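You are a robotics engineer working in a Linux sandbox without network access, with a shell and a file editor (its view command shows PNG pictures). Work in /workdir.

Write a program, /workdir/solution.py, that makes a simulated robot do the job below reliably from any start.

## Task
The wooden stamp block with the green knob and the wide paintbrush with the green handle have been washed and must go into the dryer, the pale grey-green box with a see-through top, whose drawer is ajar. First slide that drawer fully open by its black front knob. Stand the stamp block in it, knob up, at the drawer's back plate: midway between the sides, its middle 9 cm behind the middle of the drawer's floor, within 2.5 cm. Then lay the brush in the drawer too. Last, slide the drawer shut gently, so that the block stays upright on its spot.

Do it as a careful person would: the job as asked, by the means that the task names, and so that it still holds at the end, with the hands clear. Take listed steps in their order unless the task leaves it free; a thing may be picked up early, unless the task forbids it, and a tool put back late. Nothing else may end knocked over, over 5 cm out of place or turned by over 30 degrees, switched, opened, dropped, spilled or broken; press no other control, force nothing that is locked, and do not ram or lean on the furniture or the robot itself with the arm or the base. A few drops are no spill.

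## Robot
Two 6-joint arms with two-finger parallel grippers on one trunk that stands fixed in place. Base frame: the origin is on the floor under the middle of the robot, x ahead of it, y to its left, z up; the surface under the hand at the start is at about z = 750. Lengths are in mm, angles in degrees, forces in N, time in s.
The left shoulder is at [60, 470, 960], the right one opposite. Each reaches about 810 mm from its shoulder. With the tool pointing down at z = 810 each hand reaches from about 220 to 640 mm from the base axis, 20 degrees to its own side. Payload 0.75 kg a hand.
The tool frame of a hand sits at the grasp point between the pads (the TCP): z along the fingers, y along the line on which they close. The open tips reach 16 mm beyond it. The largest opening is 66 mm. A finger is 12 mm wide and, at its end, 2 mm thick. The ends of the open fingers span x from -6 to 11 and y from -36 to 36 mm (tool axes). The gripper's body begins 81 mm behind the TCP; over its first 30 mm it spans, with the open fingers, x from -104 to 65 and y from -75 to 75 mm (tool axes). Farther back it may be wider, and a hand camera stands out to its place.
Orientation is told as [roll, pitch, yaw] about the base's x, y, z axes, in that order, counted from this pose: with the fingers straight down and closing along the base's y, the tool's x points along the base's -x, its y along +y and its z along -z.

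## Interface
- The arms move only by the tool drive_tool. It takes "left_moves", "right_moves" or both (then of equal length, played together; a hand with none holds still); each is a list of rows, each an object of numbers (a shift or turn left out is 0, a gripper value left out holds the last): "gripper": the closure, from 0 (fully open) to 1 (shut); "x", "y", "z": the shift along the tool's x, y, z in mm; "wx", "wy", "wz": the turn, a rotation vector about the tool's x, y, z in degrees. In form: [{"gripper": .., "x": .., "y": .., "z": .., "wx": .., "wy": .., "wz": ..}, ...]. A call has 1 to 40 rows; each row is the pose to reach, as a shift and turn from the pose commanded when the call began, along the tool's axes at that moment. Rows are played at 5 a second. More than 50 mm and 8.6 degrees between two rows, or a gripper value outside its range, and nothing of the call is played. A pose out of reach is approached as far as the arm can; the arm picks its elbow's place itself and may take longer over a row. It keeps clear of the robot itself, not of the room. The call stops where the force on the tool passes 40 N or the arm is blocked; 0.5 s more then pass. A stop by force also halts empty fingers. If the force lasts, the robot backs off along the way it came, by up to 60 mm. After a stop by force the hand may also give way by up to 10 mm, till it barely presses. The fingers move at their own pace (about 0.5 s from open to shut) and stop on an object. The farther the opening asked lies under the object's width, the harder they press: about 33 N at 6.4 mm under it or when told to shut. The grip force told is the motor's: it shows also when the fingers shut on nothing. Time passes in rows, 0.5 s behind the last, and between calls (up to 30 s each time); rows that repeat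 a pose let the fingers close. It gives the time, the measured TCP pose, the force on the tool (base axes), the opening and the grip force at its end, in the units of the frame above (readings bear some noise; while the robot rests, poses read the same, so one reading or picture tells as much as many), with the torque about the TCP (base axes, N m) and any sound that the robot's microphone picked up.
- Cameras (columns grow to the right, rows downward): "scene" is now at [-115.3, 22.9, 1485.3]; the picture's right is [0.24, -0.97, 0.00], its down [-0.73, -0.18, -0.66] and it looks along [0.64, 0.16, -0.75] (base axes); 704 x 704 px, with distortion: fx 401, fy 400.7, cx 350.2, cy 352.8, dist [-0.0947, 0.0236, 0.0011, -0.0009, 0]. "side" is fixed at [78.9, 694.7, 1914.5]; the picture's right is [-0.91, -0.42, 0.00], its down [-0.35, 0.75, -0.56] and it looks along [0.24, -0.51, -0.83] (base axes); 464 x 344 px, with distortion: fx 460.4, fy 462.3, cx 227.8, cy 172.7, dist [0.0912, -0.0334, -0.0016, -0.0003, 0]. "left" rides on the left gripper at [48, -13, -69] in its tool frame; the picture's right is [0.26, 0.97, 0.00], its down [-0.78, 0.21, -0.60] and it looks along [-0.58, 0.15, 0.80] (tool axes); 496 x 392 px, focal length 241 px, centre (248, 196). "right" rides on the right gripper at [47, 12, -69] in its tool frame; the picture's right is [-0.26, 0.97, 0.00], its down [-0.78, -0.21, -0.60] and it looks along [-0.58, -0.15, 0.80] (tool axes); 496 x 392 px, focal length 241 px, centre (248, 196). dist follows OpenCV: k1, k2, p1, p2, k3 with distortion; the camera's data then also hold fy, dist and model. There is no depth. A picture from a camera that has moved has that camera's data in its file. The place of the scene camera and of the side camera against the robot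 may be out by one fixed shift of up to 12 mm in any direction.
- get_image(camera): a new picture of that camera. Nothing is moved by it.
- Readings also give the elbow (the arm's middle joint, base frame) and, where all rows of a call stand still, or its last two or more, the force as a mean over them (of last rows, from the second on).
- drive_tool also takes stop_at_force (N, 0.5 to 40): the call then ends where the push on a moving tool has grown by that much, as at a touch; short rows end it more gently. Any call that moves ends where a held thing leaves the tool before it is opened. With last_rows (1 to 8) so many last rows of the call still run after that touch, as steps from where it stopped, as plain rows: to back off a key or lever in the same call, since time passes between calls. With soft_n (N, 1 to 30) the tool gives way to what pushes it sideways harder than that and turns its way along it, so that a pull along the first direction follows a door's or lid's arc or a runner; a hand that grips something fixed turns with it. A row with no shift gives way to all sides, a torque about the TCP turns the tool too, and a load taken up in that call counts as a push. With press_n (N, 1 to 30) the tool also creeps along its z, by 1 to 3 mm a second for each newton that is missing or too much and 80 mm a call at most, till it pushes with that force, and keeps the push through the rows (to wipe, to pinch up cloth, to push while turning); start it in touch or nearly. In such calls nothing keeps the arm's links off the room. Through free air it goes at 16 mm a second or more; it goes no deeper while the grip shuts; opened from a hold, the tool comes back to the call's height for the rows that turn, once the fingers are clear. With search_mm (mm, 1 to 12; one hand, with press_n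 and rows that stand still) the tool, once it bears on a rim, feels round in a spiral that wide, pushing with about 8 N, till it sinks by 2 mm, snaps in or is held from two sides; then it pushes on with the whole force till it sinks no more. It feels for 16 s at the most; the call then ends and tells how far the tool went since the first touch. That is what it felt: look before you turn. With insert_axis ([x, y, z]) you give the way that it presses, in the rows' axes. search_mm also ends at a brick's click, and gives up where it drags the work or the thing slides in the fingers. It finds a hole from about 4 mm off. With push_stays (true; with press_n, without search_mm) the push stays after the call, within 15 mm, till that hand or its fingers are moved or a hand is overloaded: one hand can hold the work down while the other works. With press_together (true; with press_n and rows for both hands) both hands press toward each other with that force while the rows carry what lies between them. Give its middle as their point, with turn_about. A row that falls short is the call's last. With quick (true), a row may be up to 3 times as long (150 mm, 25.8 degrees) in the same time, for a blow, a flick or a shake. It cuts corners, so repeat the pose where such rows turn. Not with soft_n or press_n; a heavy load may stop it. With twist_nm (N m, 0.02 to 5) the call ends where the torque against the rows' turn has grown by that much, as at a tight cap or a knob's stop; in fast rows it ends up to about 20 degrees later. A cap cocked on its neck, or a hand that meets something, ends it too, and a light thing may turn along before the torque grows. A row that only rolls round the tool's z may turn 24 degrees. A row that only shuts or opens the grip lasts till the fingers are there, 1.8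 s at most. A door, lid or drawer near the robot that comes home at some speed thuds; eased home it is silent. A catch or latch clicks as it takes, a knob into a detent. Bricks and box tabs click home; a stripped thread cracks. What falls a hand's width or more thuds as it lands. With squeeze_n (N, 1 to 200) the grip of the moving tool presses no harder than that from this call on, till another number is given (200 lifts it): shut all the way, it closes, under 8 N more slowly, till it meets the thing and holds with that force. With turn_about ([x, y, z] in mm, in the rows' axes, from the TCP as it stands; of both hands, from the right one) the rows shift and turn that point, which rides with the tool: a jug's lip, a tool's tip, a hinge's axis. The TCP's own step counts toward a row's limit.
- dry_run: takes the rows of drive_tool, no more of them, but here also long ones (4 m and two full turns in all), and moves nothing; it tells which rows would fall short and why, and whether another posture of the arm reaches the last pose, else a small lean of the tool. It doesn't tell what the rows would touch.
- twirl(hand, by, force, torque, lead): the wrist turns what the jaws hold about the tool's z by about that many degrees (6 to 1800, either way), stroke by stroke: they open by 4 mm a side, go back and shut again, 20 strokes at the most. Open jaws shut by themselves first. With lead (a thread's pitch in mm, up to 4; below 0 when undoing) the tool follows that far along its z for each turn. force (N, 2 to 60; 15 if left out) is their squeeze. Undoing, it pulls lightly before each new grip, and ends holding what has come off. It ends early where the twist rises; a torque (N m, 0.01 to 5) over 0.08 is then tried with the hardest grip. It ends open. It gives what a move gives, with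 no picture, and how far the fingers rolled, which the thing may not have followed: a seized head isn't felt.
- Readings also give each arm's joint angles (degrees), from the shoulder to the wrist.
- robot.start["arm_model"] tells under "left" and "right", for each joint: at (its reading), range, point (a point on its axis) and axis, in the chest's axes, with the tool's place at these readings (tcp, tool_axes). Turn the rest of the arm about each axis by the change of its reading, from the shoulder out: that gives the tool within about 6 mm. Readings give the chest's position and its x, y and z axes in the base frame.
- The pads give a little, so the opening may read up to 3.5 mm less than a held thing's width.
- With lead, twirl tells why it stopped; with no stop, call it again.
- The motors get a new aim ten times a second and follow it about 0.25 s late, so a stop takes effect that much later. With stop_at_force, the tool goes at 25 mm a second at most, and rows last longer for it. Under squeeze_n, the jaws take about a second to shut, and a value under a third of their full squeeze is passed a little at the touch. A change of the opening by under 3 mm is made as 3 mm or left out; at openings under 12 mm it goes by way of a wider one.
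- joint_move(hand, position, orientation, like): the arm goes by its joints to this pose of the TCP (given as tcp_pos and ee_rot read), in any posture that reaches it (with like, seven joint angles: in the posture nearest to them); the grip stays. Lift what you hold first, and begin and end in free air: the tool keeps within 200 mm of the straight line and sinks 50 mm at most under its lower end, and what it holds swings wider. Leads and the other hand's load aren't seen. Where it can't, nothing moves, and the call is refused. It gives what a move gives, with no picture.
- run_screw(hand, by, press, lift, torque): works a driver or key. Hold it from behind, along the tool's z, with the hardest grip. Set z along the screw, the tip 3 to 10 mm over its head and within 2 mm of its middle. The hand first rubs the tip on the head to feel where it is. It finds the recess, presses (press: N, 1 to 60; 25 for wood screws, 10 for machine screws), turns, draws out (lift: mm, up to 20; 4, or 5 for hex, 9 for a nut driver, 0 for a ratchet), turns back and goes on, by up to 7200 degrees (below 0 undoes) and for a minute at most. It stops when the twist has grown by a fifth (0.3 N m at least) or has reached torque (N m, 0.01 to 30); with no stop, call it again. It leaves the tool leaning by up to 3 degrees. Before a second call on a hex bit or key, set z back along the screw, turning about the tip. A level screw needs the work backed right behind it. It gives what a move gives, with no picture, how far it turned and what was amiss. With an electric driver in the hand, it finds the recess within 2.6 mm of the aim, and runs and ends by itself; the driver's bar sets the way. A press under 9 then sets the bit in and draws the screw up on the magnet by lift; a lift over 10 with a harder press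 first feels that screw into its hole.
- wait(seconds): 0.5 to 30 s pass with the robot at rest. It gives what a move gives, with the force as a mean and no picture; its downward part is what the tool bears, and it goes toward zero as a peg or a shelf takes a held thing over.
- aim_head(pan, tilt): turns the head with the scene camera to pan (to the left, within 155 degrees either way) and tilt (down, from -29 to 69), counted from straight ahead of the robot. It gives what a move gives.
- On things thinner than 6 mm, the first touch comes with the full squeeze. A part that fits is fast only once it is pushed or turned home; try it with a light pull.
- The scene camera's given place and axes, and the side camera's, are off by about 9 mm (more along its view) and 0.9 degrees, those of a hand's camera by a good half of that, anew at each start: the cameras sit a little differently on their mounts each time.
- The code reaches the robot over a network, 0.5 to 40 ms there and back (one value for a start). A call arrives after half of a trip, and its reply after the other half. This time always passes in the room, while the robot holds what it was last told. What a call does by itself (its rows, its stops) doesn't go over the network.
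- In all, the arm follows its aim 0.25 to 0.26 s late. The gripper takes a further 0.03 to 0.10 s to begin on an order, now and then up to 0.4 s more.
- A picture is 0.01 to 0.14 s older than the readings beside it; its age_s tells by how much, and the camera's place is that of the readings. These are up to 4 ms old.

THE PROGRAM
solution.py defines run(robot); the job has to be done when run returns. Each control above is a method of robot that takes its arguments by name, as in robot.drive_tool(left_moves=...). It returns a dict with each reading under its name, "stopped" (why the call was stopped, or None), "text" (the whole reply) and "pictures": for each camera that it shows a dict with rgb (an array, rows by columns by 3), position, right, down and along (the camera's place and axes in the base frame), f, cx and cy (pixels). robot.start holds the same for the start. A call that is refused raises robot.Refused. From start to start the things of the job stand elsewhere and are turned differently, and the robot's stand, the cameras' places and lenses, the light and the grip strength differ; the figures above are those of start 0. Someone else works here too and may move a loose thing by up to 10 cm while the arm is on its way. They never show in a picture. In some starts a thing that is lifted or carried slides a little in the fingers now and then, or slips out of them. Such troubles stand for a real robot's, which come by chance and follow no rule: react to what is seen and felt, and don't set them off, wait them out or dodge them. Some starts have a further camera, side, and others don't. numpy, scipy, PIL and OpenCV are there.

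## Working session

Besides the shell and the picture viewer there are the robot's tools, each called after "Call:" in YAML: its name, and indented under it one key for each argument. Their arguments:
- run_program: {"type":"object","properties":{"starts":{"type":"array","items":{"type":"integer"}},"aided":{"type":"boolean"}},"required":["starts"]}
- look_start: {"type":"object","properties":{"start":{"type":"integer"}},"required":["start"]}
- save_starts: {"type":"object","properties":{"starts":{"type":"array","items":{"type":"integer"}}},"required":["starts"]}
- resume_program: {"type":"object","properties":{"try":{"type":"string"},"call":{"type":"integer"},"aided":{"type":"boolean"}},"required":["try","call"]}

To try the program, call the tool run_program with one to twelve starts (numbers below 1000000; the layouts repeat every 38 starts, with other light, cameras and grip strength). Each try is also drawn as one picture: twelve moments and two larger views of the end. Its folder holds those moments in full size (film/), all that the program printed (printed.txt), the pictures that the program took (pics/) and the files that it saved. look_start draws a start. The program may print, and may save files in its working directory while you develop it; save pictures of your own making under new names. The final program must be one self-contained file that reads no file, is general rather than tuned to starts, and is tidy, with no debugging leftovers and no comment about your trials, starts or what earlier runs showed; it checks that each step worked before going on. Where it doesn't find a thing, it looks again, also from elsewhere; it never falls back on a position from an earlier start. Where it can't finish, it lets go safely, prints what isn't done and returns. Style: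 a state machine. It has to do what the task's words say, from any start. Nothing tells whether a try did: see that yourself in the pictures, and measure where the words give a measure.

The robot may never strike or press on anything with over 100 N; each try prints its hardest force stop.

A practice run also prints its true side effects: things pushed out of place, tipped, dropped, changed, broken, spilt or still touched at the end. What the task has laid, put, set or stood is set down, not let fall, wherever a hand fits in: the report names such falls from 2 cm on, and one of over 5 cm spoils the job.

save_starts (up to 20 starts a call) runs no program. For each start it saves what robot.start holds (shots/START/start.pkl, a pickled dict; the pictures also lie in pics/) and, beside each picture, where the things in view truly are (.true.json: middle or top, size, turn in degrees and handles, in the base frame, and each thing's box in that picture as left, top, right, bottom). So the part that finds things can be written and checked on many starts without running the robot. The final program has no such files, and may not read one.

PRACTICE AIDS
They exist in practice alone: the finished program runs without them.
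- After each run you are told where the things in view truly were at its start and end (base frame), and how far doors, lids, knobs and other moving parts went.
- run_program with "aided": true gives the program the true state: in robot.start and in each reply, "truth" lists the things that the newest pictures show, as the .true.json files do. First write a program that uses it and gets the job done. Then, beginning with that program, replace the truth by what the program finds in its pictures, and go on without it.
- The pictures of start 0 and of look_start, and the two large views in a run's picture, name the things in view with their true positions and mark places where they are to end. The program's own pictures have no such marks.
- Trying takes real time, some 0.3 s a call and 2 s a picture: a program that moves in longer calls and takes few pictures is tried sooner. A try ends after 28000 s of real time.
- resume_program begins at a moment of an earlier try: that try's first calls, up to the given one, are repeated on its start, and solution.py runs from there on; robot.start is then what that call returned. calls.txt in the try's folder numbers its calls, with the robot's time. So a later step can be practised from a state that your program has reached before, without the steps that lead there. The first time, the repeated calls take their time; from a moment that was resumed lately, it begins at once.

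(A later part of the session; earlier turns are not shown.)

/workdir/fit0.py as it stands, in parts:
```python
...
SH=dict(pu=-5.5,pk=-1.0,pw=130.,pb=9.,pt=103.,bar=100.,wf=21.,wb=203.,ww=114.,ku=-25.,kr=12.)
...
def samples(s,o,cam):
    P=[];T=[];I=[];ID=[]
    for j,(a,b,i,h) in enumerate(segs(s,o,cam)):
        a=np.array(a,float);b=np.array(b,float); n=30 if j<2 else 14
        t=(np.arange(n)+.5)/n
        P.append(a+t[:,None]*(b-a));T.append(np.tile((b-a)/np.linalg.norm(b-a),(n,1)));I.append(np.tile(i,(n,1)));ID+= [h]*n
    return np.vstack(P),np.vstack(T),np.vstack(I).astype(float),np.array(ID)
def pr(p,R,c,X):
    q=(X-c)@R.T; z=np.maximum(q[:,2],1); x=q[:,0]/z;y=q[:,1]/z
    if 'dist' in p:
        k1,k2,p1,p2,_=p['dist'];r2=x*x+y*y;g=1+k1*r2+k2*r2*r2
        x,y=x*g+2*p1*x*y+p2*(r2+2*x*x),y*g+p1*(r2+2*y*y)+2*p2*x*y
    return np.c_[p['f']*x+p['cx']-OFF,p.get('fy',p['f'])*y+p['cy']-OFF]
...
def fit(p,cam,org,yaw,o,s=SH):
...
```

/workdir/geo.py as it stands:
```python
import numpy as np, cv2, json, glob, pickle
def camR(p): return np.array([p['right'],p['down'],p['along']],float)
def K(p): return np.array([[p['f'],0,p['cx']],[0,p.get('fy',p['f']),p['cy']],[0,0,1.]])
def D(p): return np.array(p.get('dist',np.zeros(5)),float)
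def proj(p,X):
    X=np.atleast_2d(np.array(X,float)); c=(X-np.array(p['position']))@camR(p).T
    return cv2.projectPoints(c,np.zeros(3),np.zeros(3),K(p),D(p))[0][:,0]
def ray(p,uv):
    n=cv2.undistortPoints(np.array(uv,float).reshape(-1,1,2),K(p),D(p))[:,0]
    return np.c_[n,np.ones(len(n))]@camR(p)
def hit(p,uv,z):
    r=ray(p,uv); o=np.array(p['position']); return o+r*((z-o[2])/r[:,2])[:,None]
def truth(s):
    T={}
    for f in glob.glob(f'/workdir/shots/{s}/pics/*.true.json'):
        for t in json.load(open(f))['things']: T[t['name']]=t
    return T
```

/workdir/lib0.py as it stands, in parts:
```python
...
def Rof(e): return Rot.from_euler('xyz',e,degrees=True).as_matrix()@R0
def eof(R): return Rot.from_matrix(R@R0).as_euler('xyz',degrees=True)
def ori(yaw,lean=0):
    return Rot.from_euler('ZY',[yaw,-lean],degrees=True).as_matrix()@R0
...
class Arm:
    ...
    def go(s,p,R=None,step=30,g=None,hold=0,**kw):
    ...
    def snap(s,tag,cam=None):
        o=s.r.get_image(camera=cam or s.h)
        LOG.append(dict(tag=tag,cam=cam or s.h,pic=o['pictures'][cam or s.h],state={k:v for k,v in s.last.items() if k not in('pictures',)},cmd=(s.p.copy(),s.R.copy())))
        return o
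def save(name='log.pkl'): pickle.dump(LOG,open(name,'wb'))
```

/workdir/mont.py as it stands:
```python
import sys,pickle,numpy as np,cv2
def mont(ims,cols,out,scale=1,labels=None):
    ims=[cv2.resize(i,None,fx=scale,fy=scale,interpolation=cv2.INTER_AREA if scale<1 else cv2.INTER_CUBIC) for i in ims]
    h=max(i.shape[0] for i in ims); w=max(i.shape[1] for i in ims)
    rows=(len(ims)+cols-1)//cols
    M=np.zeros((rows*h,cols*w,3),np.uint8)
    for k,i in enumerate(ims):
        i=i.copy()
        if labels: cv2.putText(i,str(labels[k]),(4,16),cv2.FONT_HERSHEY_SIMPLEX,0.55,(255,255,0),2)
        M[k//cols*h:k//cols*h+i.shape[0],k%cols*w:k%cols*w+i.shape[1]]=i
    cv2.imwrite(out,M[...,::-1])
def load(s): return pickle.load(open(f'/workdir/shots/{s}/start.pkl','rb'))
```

View /workdir/v/a.png

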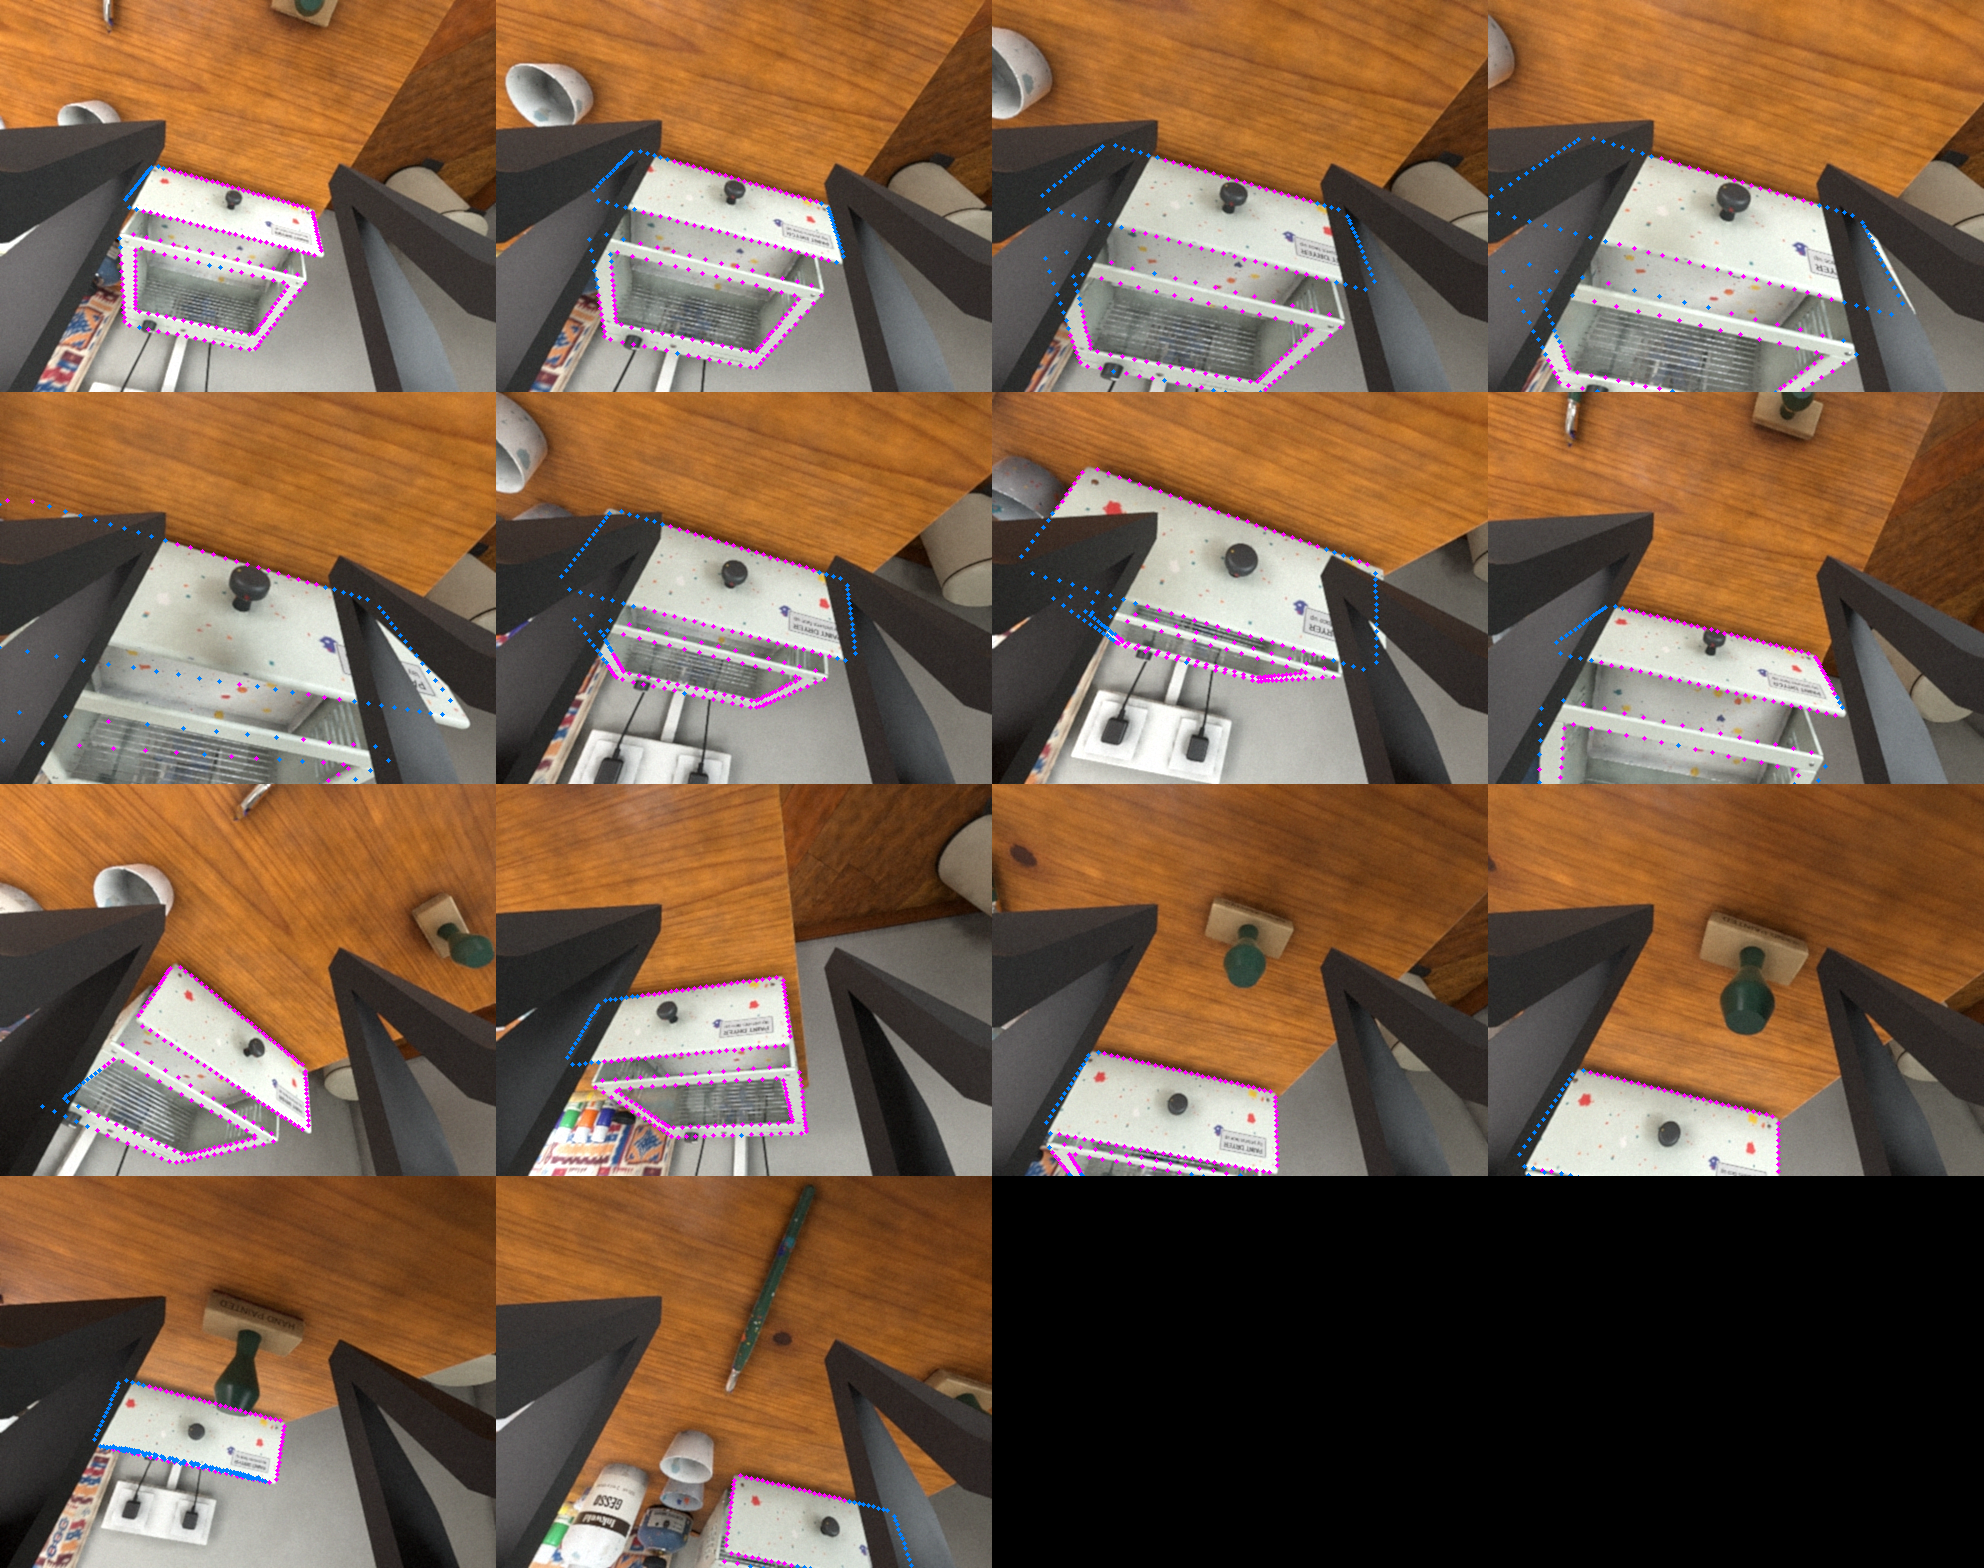

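```bash
cd /workdir; cat > t2.py <<'E'
from mont import *
from fit0 import *
import fit0
def dpose(s):
    T=truth(s);d=T['dryer drawer'];a=-np.array(d['axis']);a/=np.linalg.norm(a)
    return np.array(d['handles'][0])+a*77-[0,0,58],np.degrees(np.arctan2(a[1],a[0]))
if __name__=='__main__':
    L=pickle.load(open('runs/003_start0/log.pkl','rb'))
    V=[(e['pic'],e['cam'],[625,185,750],0) for e in L[0:17]]
    for s in range(38):
        P=load(s)['pictures'];o,y=dpose(s)
        for c in('scene','left'): V.append((P[c],c,o,y))
    sh=dict(SH);keys=list(sh)[:-1]
    for it in range(3):
        Fs=[f for f in (fit(*v,50,sh) for v in V) if f and f['inl']>110 and f['rms']<.5 and f['cam']=='left']
        # Schur complement on shape
        A=np.eye(len(keys))*.05;b=np.zeros(len(keys))
        for f in Fs:
            def res(x):
                s=dict(sh);s.update({k:sh[k]+d for k,d in zip(keys,x[6:])})
                R=f['R']@Rot.from_rotvec(x[:3],degrees=True).as_matrix().T;c=f['c']+x[3:6];ok=f['ok']
                P=samples(s,50,f['c'])[0]
                if len(P)!=len(ok): raise ValueError
                return np.r_[((pr(f['p'],R,c,P[ok])-f['q'][ok])*f['n'][ok]).sum(1),(pr(f['p'],R,c,np.array([[s['ku']-50,0,58]]))[0]-f['k'])*.7]
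            try: r=res(np.zeros(6+len(keys)))
            except ValueError: continue
            J=np.array([(res(e*.01)-r)/.01 for e in np.eye(6+len(keys))]).T
            w=1/(1+(r/.7)**2);H=J.T@(J*w[:,None]);g=J.T@(r*w)
            Hi=np.linalg.inv(H[:6,:6]);A+=H[6:,6:]-H[6:,:6]@Hi@H[:6,6:];b+=g[6:]-H[6:,:6]@Hi@g[:6]
        A[1,1]+=1e3
        d=-np.linalg.solve(A,b)
        for k,x in zip(keys,d): sh[k]+=x
        print(len(Fs),np.mean([f['rms'] for f in Fs]),{k:round(float(v),1) for k,v in sh.items()},np.sqrt(np.diag(np.linalg.inv(A))).round(1))
E
time python3 t2.py
```

```text
20 0.28839870888388375 {'pu': -6.4, 'pk': -1.0, 'pw': 133.0, 'pb': 9.5, 'pt': 102.6, 'bar': 101.8, 'wf': 21.3, 'wb': 200.6, 'ww': 114.0, 'ku': -19.7, 'kr': 12.0} [0.7 0.  0.4 1.  0.4 0.4 0.5 0.4 0.2 1.9]
24 0.15395909857552478 {'pu': -6.8, 'pk': -1.0, 'pw': 134.0, 'pb': 9.6, 'pt': 102.2, 'bar': 102.0, 'wf': 21.1, 'wb': 199.8, 'ww': 114.0, 'ku': -18.5, 'kr': 12.0} [0.6 0.  0.3 0.7 0.3 0.3 0.4 0.4 0.2 0.9]
23 0.1407884621663609 {'pu': -7.0, 'pk': -1.0, 'pw': 134.2, 'pb': 9.6, 'pt': 102.0, 'bar': 102.0, 'wf': 21.0, 'wb': 199.3, 'ww': 114.1, 'ku': -17.9, 'kr': 12.0} [0.5 0.  0.3 0.7 0.3 0.3 0.4 0.4 0.1 0.8]
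real	0m35.691s
user	0m34.046s
sys	0m1.412s
```

```bash
cd /workdir; cat > kin.py <<'E'
import numpy as np
from scipy.spatial.transform import Rotation as Rot
def rot(axis,deg): return Rot.from_rotvec(np.array(axis,float)*deg,degrees=True).as_matrix()
def fk(m,q,full=False):
    R=np.eye(3);t=np.zeros(3);pts=[];axs=[]
    for a,p,q0,qi in zip(m['axis'],m['point'],m['at'],q):
        pts.append(R@p+t);axs.append(R@a)
        r=rot(a,qi-q0);t=R@(np.array(p)-r@p)+t;R=R@r
    out=R@m['tcp']+t+[0,0,960],R@np.array(m['tool_axes']).T
    return out+(np.array(pts)+[0,0,960],np.array(axs)) if full else out
E
python3 -c "
from mont import *
from kin import *
from lib0 import *
np.set_printoptions(suppress=True,precision=2)
d=load(0)
for h in('left','right'):
    m=d['arm_model'][h]
    p,R,P,A=fk(m,[0,0,0,90,0,0,0],True);print(h,p,'\n',R,'\n',P,'\n',A)
L=pickle.load(open('runs/003_start0/log.pkl','rb'))
for e in L[1:20:3]:
    s=e['state'];p,R=fk(d['arm_model']['left'],s['left_joint angles']);print(p-s['left_tcp_pos'],eof(R)-s['left_ee_rot'])
    c=e['pic'];Rt=Rof(s['left_ee_rot']);print('   ',Rt.T@(c['position']-s['left_tcp_pos']),Rt.T@c['right'],Rt.T@c['down'],Rt.T@c['along'])
for s in range(6):
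  d=load(s)
  for h in('left','right'):
    c=d['pictures'][h];Rt=Rof(d[h+'_ee_rot']);print(h,Rt.T@(c['position']-d[h+'_tcp_pos']),(Rt.T@c['right']).round(4).tolist(),(Rt.T@c['along']).round(4).tolist(),c['f'])
ims=[cv2.resize(e['pic']['rgb'][90:330,60:440],None,fx=2.5,fy=2.5,interpolation=cv2.INTER_CUBIC) for e in (L[23],L[20],L[22])]
ims.append(cv2.resize(L[-2]['pic']['rgb'][180:392,200:400],None,fx=2.8,fy=2.8,interpolation=cv2.INTER_CUBIC))
ims=[(255*(i/255.)**.6).astype(np.uint8) for i in ims]
mont(ims,2,'v/a.png')
"
```

```text
left [ 619.23  470.01 1260.06] 
 [[ 0.  0.  1.]
 [-0.  1.  0.]
 [-1. -0.  0.]] 
 [[  60.    470.    912.  ]
 [  60.    470.    960.  ]
 [  60.    470.    960.  ]
 [ 119.49  470.   1260.05]
 [ 319.53  470.04 1259.96]
 [ 419.52  469.96 1260.03]
 [ 524.33  470.   1260.03]] 
 [[ 0.  0. -1.]
 [ 0.  1.  0.]
 [ 0.  0.  0.]
 [ 0.  1.  0.]
 [-1.  0. -0.]
 [ 0.  1. -0.]
 [-1. -0.  0.]]
right [ 619.27 -470.03 1260.13] 
 [[ 0.  0.  1.]
 [ 0.  1. -0.]
 [-1.  0.  0.]] 
 [[  60.   -470.    911.9 ]
 [  60.   -470.    960.  ]
 [  60.   -470.    960.  ]
 [ 119.61 -469.98 1259.99]
 [ 319.59 -469.97 1260.07]
 [ 419.56 -470.04 1260.07]
 [ 524.27 -470.02 1260.04]] 
 [[ 0.  0.  1.]
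 [-0.  1.  0.]
 [ 0.  0.  0.]
 [-0.  1. -0.]
 [ 1. -0. -0.]
 [ 0.  1. -0.]
 [ 1. -0. -0.]]
[-0.14 -0.18  0.2 ] [-0.05 -0.03 -0.05]
    [ 47.42 -12.36 -69.36] [ 0.26  0.97 -0.  ] [-0.78  0.21 -0.6 ] [-0.58  0.16  0.8 ]
[-0.62  0.12  0.2 ] [-0.06  0.04 -0.03]
    [ 48.04 -12.54 -69.39] [ 0.26  0.97 -0.  ] [-0.78  0.21 -0.6 ] [-0.58  0.15  0.8 ]
[-0.01 -0.39  0.07] [ 0.   -0.   -0.01]
    [ 47.28 -12.72 -69.29] [ 0.26  0.97 -0.  ] [-0.78  0.2  -0.6 ] [-0.58  0.16  0.8 ]
[-0.32 -0.25 -0.07] [-0.02 -0.03 -0.04]
    [ 47.8  -12.75 -69.43] [0.26 0.97 0.  ] [-0.77  0.21 -0.6 ] [-0.58  0.15  0.8 ]
[-0.07  0.22 -0.34] [ 0.11 -0.01  0.04]
    [ 47.29 -12.74 -69.17] [ 0.26  0.97 -0.  ] [-0.77  0.21 -0.6 ] [-0.58  0.16  0.8 ]
[-0.27 -0.18  0.1 ] [-0.01 -0.03 -0.02]
    [ 47.25 -12.69 -69.11] [ 0.26  0.97 -0.  ] [-0.77  0.21 -0.6 ] [-0.58  0.15  0.8 ]
[-0.26 -0.36  0.18] [-0.05 -0.01 -0.02]
    [ 47.29 -12.57 -69.1 ] [ 0.26  0.97 -0.  ] [-0.78  0.2  -0.6 ] [-0.58  0.15  0.8 ]
left [ 47.66 -12.66 -69.4 ] [0.2578, 0.9663, -0.0008] [-0.5775, 0.1547, 0.8016] 241.2
right [ 47.79  12.45 -69.83] [-0.2546, 0.967, -0.0022] [-0.577, -0.1501, 0.8029] 241.2
left [ 47.56 -12.42 -69.04] [0.255, 0.967, 0.0003] [-0.5787, 0.1524, 0.8012] 241.2
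right [ 48.39  12.15 -70.21] [-0.2568, 0.9664, 0.0006] [-0.5783, -0.1542, 0.8011] 241.2
left [ 46.6  -12.43 -67.1 ] [0.2552, 0.9669, 0.0009] [-0.5774, 0.1516, 0.8023] 241.2
right [ 47.25  12.84 -70.89] [-0.2575, 0.9663, 0.0012] [-0.5768, -0.1547, 0.8022] 241.2
left [ 47.88 -12.78 -69.4 ] [0.2548, 0.967, -0.0005] [-0.5764, 0.1523, 0.8029] 241.2
right [ 47.19  12.54 -70.53] [-0.2563, 0.9666, -0.0013] [-0.5758, -0.1516, 0.8033] 241.2
left [ 47.54 -12.08 -69.26] [0.2573, 0.9663, 0.0014] [-0.5759, 0.1522, 0.8033] 241.2
right [ 47.75  12.05 -70.48] [-0.2554, 0.9668, 0.0018] [-0.5765, -0.1538, 0.8025] 241.2
left [ 47.86 -12.3  -69.66] [0.2566, 0.9665, -0.0011] [-0.5753, 0.1536, 0.8034] 241.2
right [ 47.27  12.14 -70.6 ] [-0.2555, 0.9669, -0.0002] [-0.5758, -0.152, 0.8033] 241.2
```

View /workdir/v/a.png

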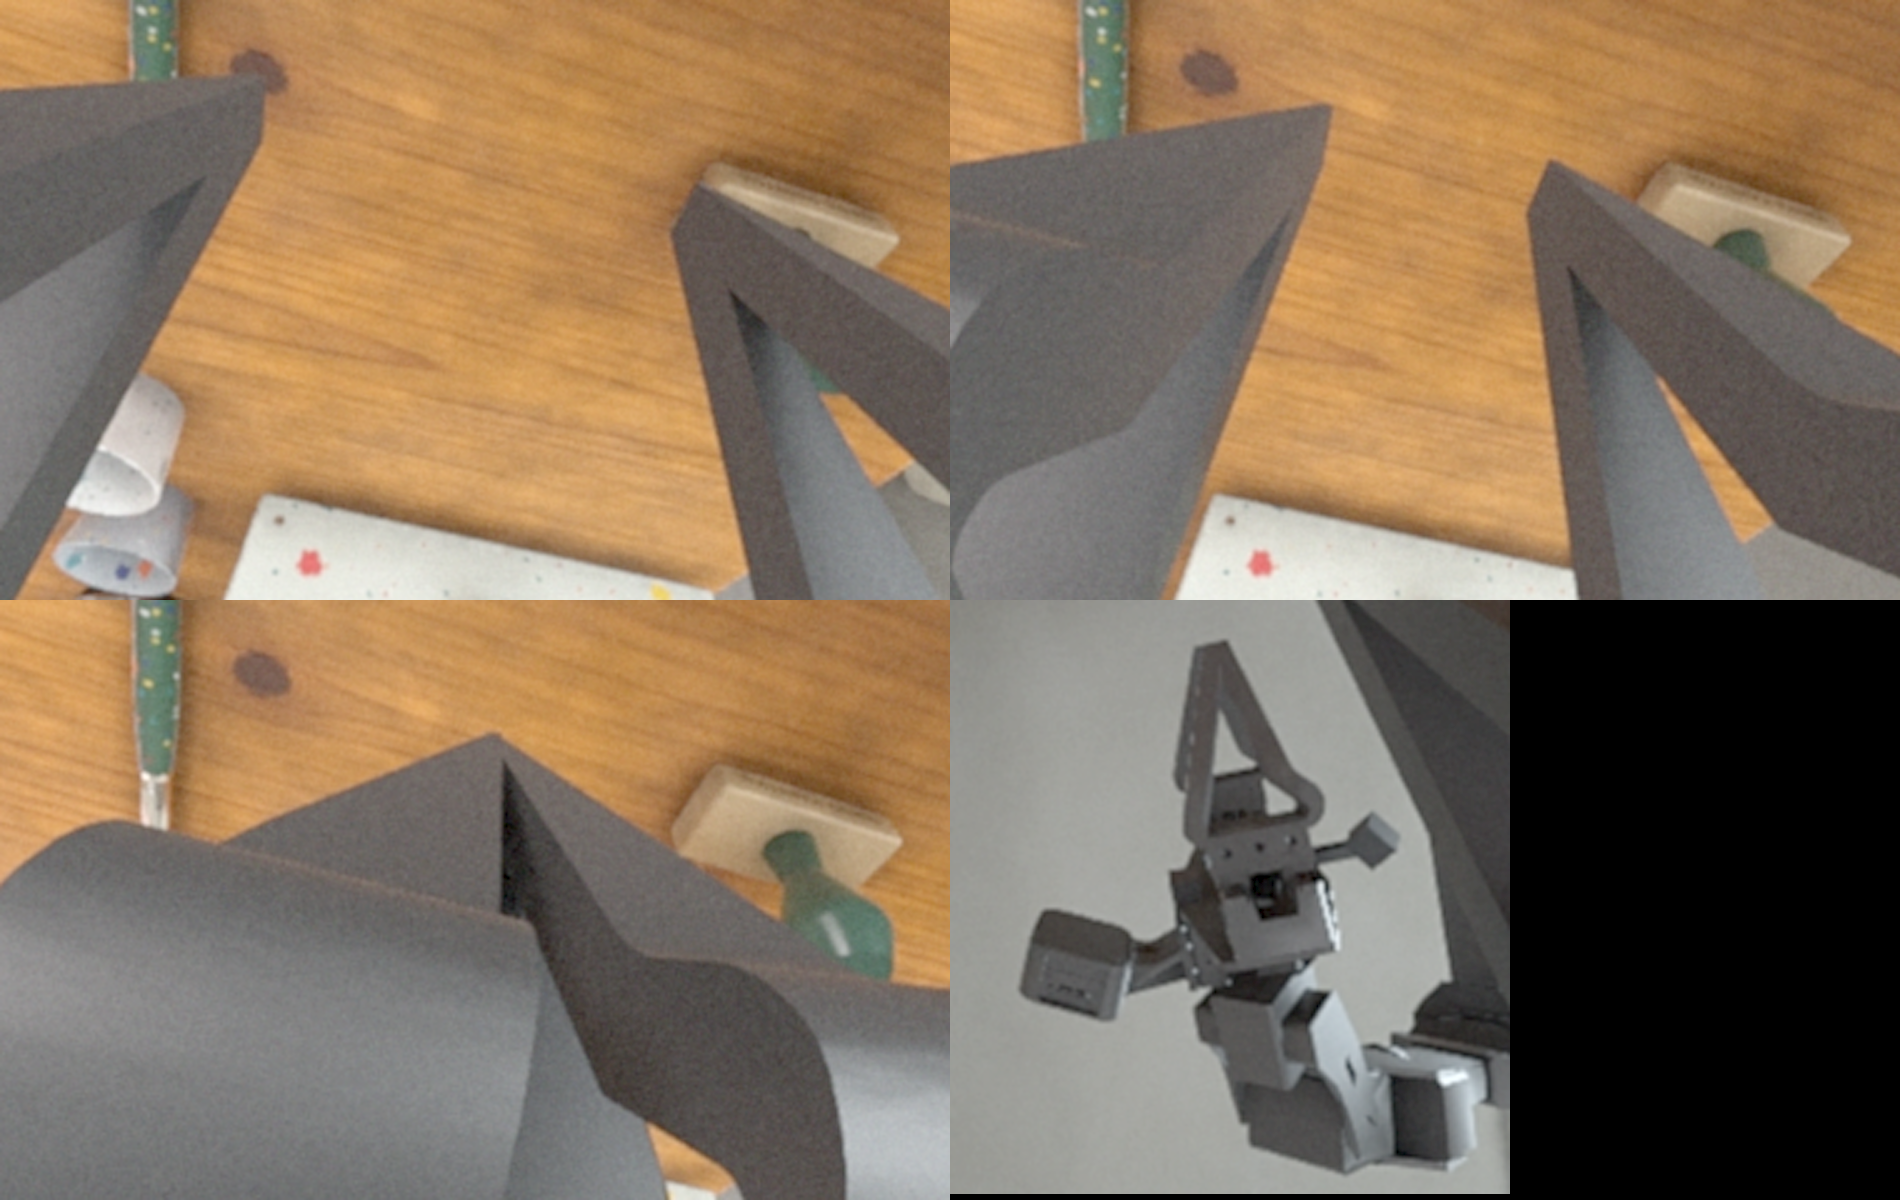

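```bash
cd /workdir; cat >> lib0.py <<'E'
MM=np.array([[0,0,1.],[0,1,0],[-1,0,0]])
def ik(h,p,R):
    sg=1 if h=='right' else -1
    w=p-199.7*R[:,2]-[60,-470*sg,960]
    q1=np.arctan2(w[1],w[0]);r=np.hypot(w[0],w[1]);d=np.linalg.norm(w)
    a,b=305.9,300.
    if d>a+b-12 or d<150: return None
    el=np.arctan2(w[2],r);A=np.arccos((a*a+d*d-b*b)/(2*a*d));B=np.arccos((b*b+d*d-a*a)/(2*b*d))
    q2=np.pi/2-(el+A)-np.arctan2(59.5,300);f=B-el
    W=Rot.from_euler('ZY',[q1,f]).as_matrix().T@R@MM.T
    q5,q6,q7=Rot.from_matrix(W).as_euler('XYX',degrees=True)
    return np.array([sg*np.degrees(q1),np.degrees(q2),0,np.degrees(f-q2)+90,sg*q5,q6,sg*q7])
E
python3 -c "
from mont import *
from lib0 import *
L=pickle.load(open('runs/003_start0/log.pkl','rb'))
for e in L[1:20:3]:
    s=e['state'];print(ik('left',np.array(s['left_tcp_pos']),Rof(s['left_ee_rot'])).round(1),s['left_joint angles'])
s=L[-2]['state'];print(ik('right',np.array(s['right_tcp_pos']),Rof(s['right_ee_rot'])).round(1),s['right_joint angles'])
"
cat lib0.py > solution.py; cat >> solution.py <<'E'
def run(robot):
    A=dict(left=Arm(robot,'left'),right=Arm(robot,'right'))
    T={t['name']:t for t in robot.start['truth']}
    kn=np.array(T['dryer drawer']['handles'][0]);a=-np.array(T['dryer drawer']['axis']);yaw=np.degrees(np.arctan2(a[1],a[0]))
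    rng=np.random.default_rng(1)
    A['right'].go([300,-400,1050],ori(0))
    for h,n in(('left',22),('right',8)):
        L=A[h];k=0
        if h=='right': A['left'].go([300,450,1050],ori(0)); L.go([330,-50,1000],ori(0))
        for it in range(5000):
            y=yaw+rng.uniform(-45,45);lean=rng.uniform(-10,35);R=ori(y,lean)@Rot.from_euler('z',rng.uniform(-15,15),degrees=True).as_matrix()
            look=R@np.array([-.62,0,.78]);tgt=kn+rng.normal(0,15,3)
            p=tgt-look*rng.uniform(260,380)-R@[48,0,-69]
            q=ik(h,p,R)
            if q is None or p[2]<900 or q[5]<20 or q[5]>115 or abs(q[4])>70 or p[0]<230: continue
            if np.linalg.norm(p-L.p)>260: continue
            L.go(p,R,hold=1);L.snap('c%d'%k);k+=1
            if k==n: break
    save()
E
```

```text
[40.  16.6  0.  78.7  0.1 84.9 39.9] [40.0, 16.6, 0.0, 78.7, 0.1, 84.9, 39.8]
[33.2 39.3  0.  66.5 -0.  74.5 33.1] [33.2, 39.2, 0.0, 66.7, 0.1, 74.5, 33.0]
[ 41.4  25.9   0.   99.4 -34.2  35.8  66.6] [41.4, 25.9, 0.0, 99.3, -34.1, 35.9, 66.5]
[51.4 39.2  0.  56.6 -4.6 80.9 82. ] [51.4, 39.2, 0.0, 56.6, -4.6, 80.9, 82.0]
[ 51.8  10.9   0.  117.5  -5.8  49.2  55.7] [51.8, 11.0, 0.0, 117.5, -5.9, 49.3, 55.7]
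[66.5 36.6  0.  73.  -6.1 68.  68.3] [66.5, 36.6, 0.0, 73.0, -6.1, 68.0, 68.3]
[59.7 24.   0.  97.9 -6.4 56.4 63.1] [59.7, 24.0, 0.0, 97.9, -6.3, 56.4, 63.0]
[ 46.5  13.6   0.  105.4  60.8  37.  -86.8] [46.5, 13.6, 0.0, 105.4, 60.8, 37.1, -86.8]
```

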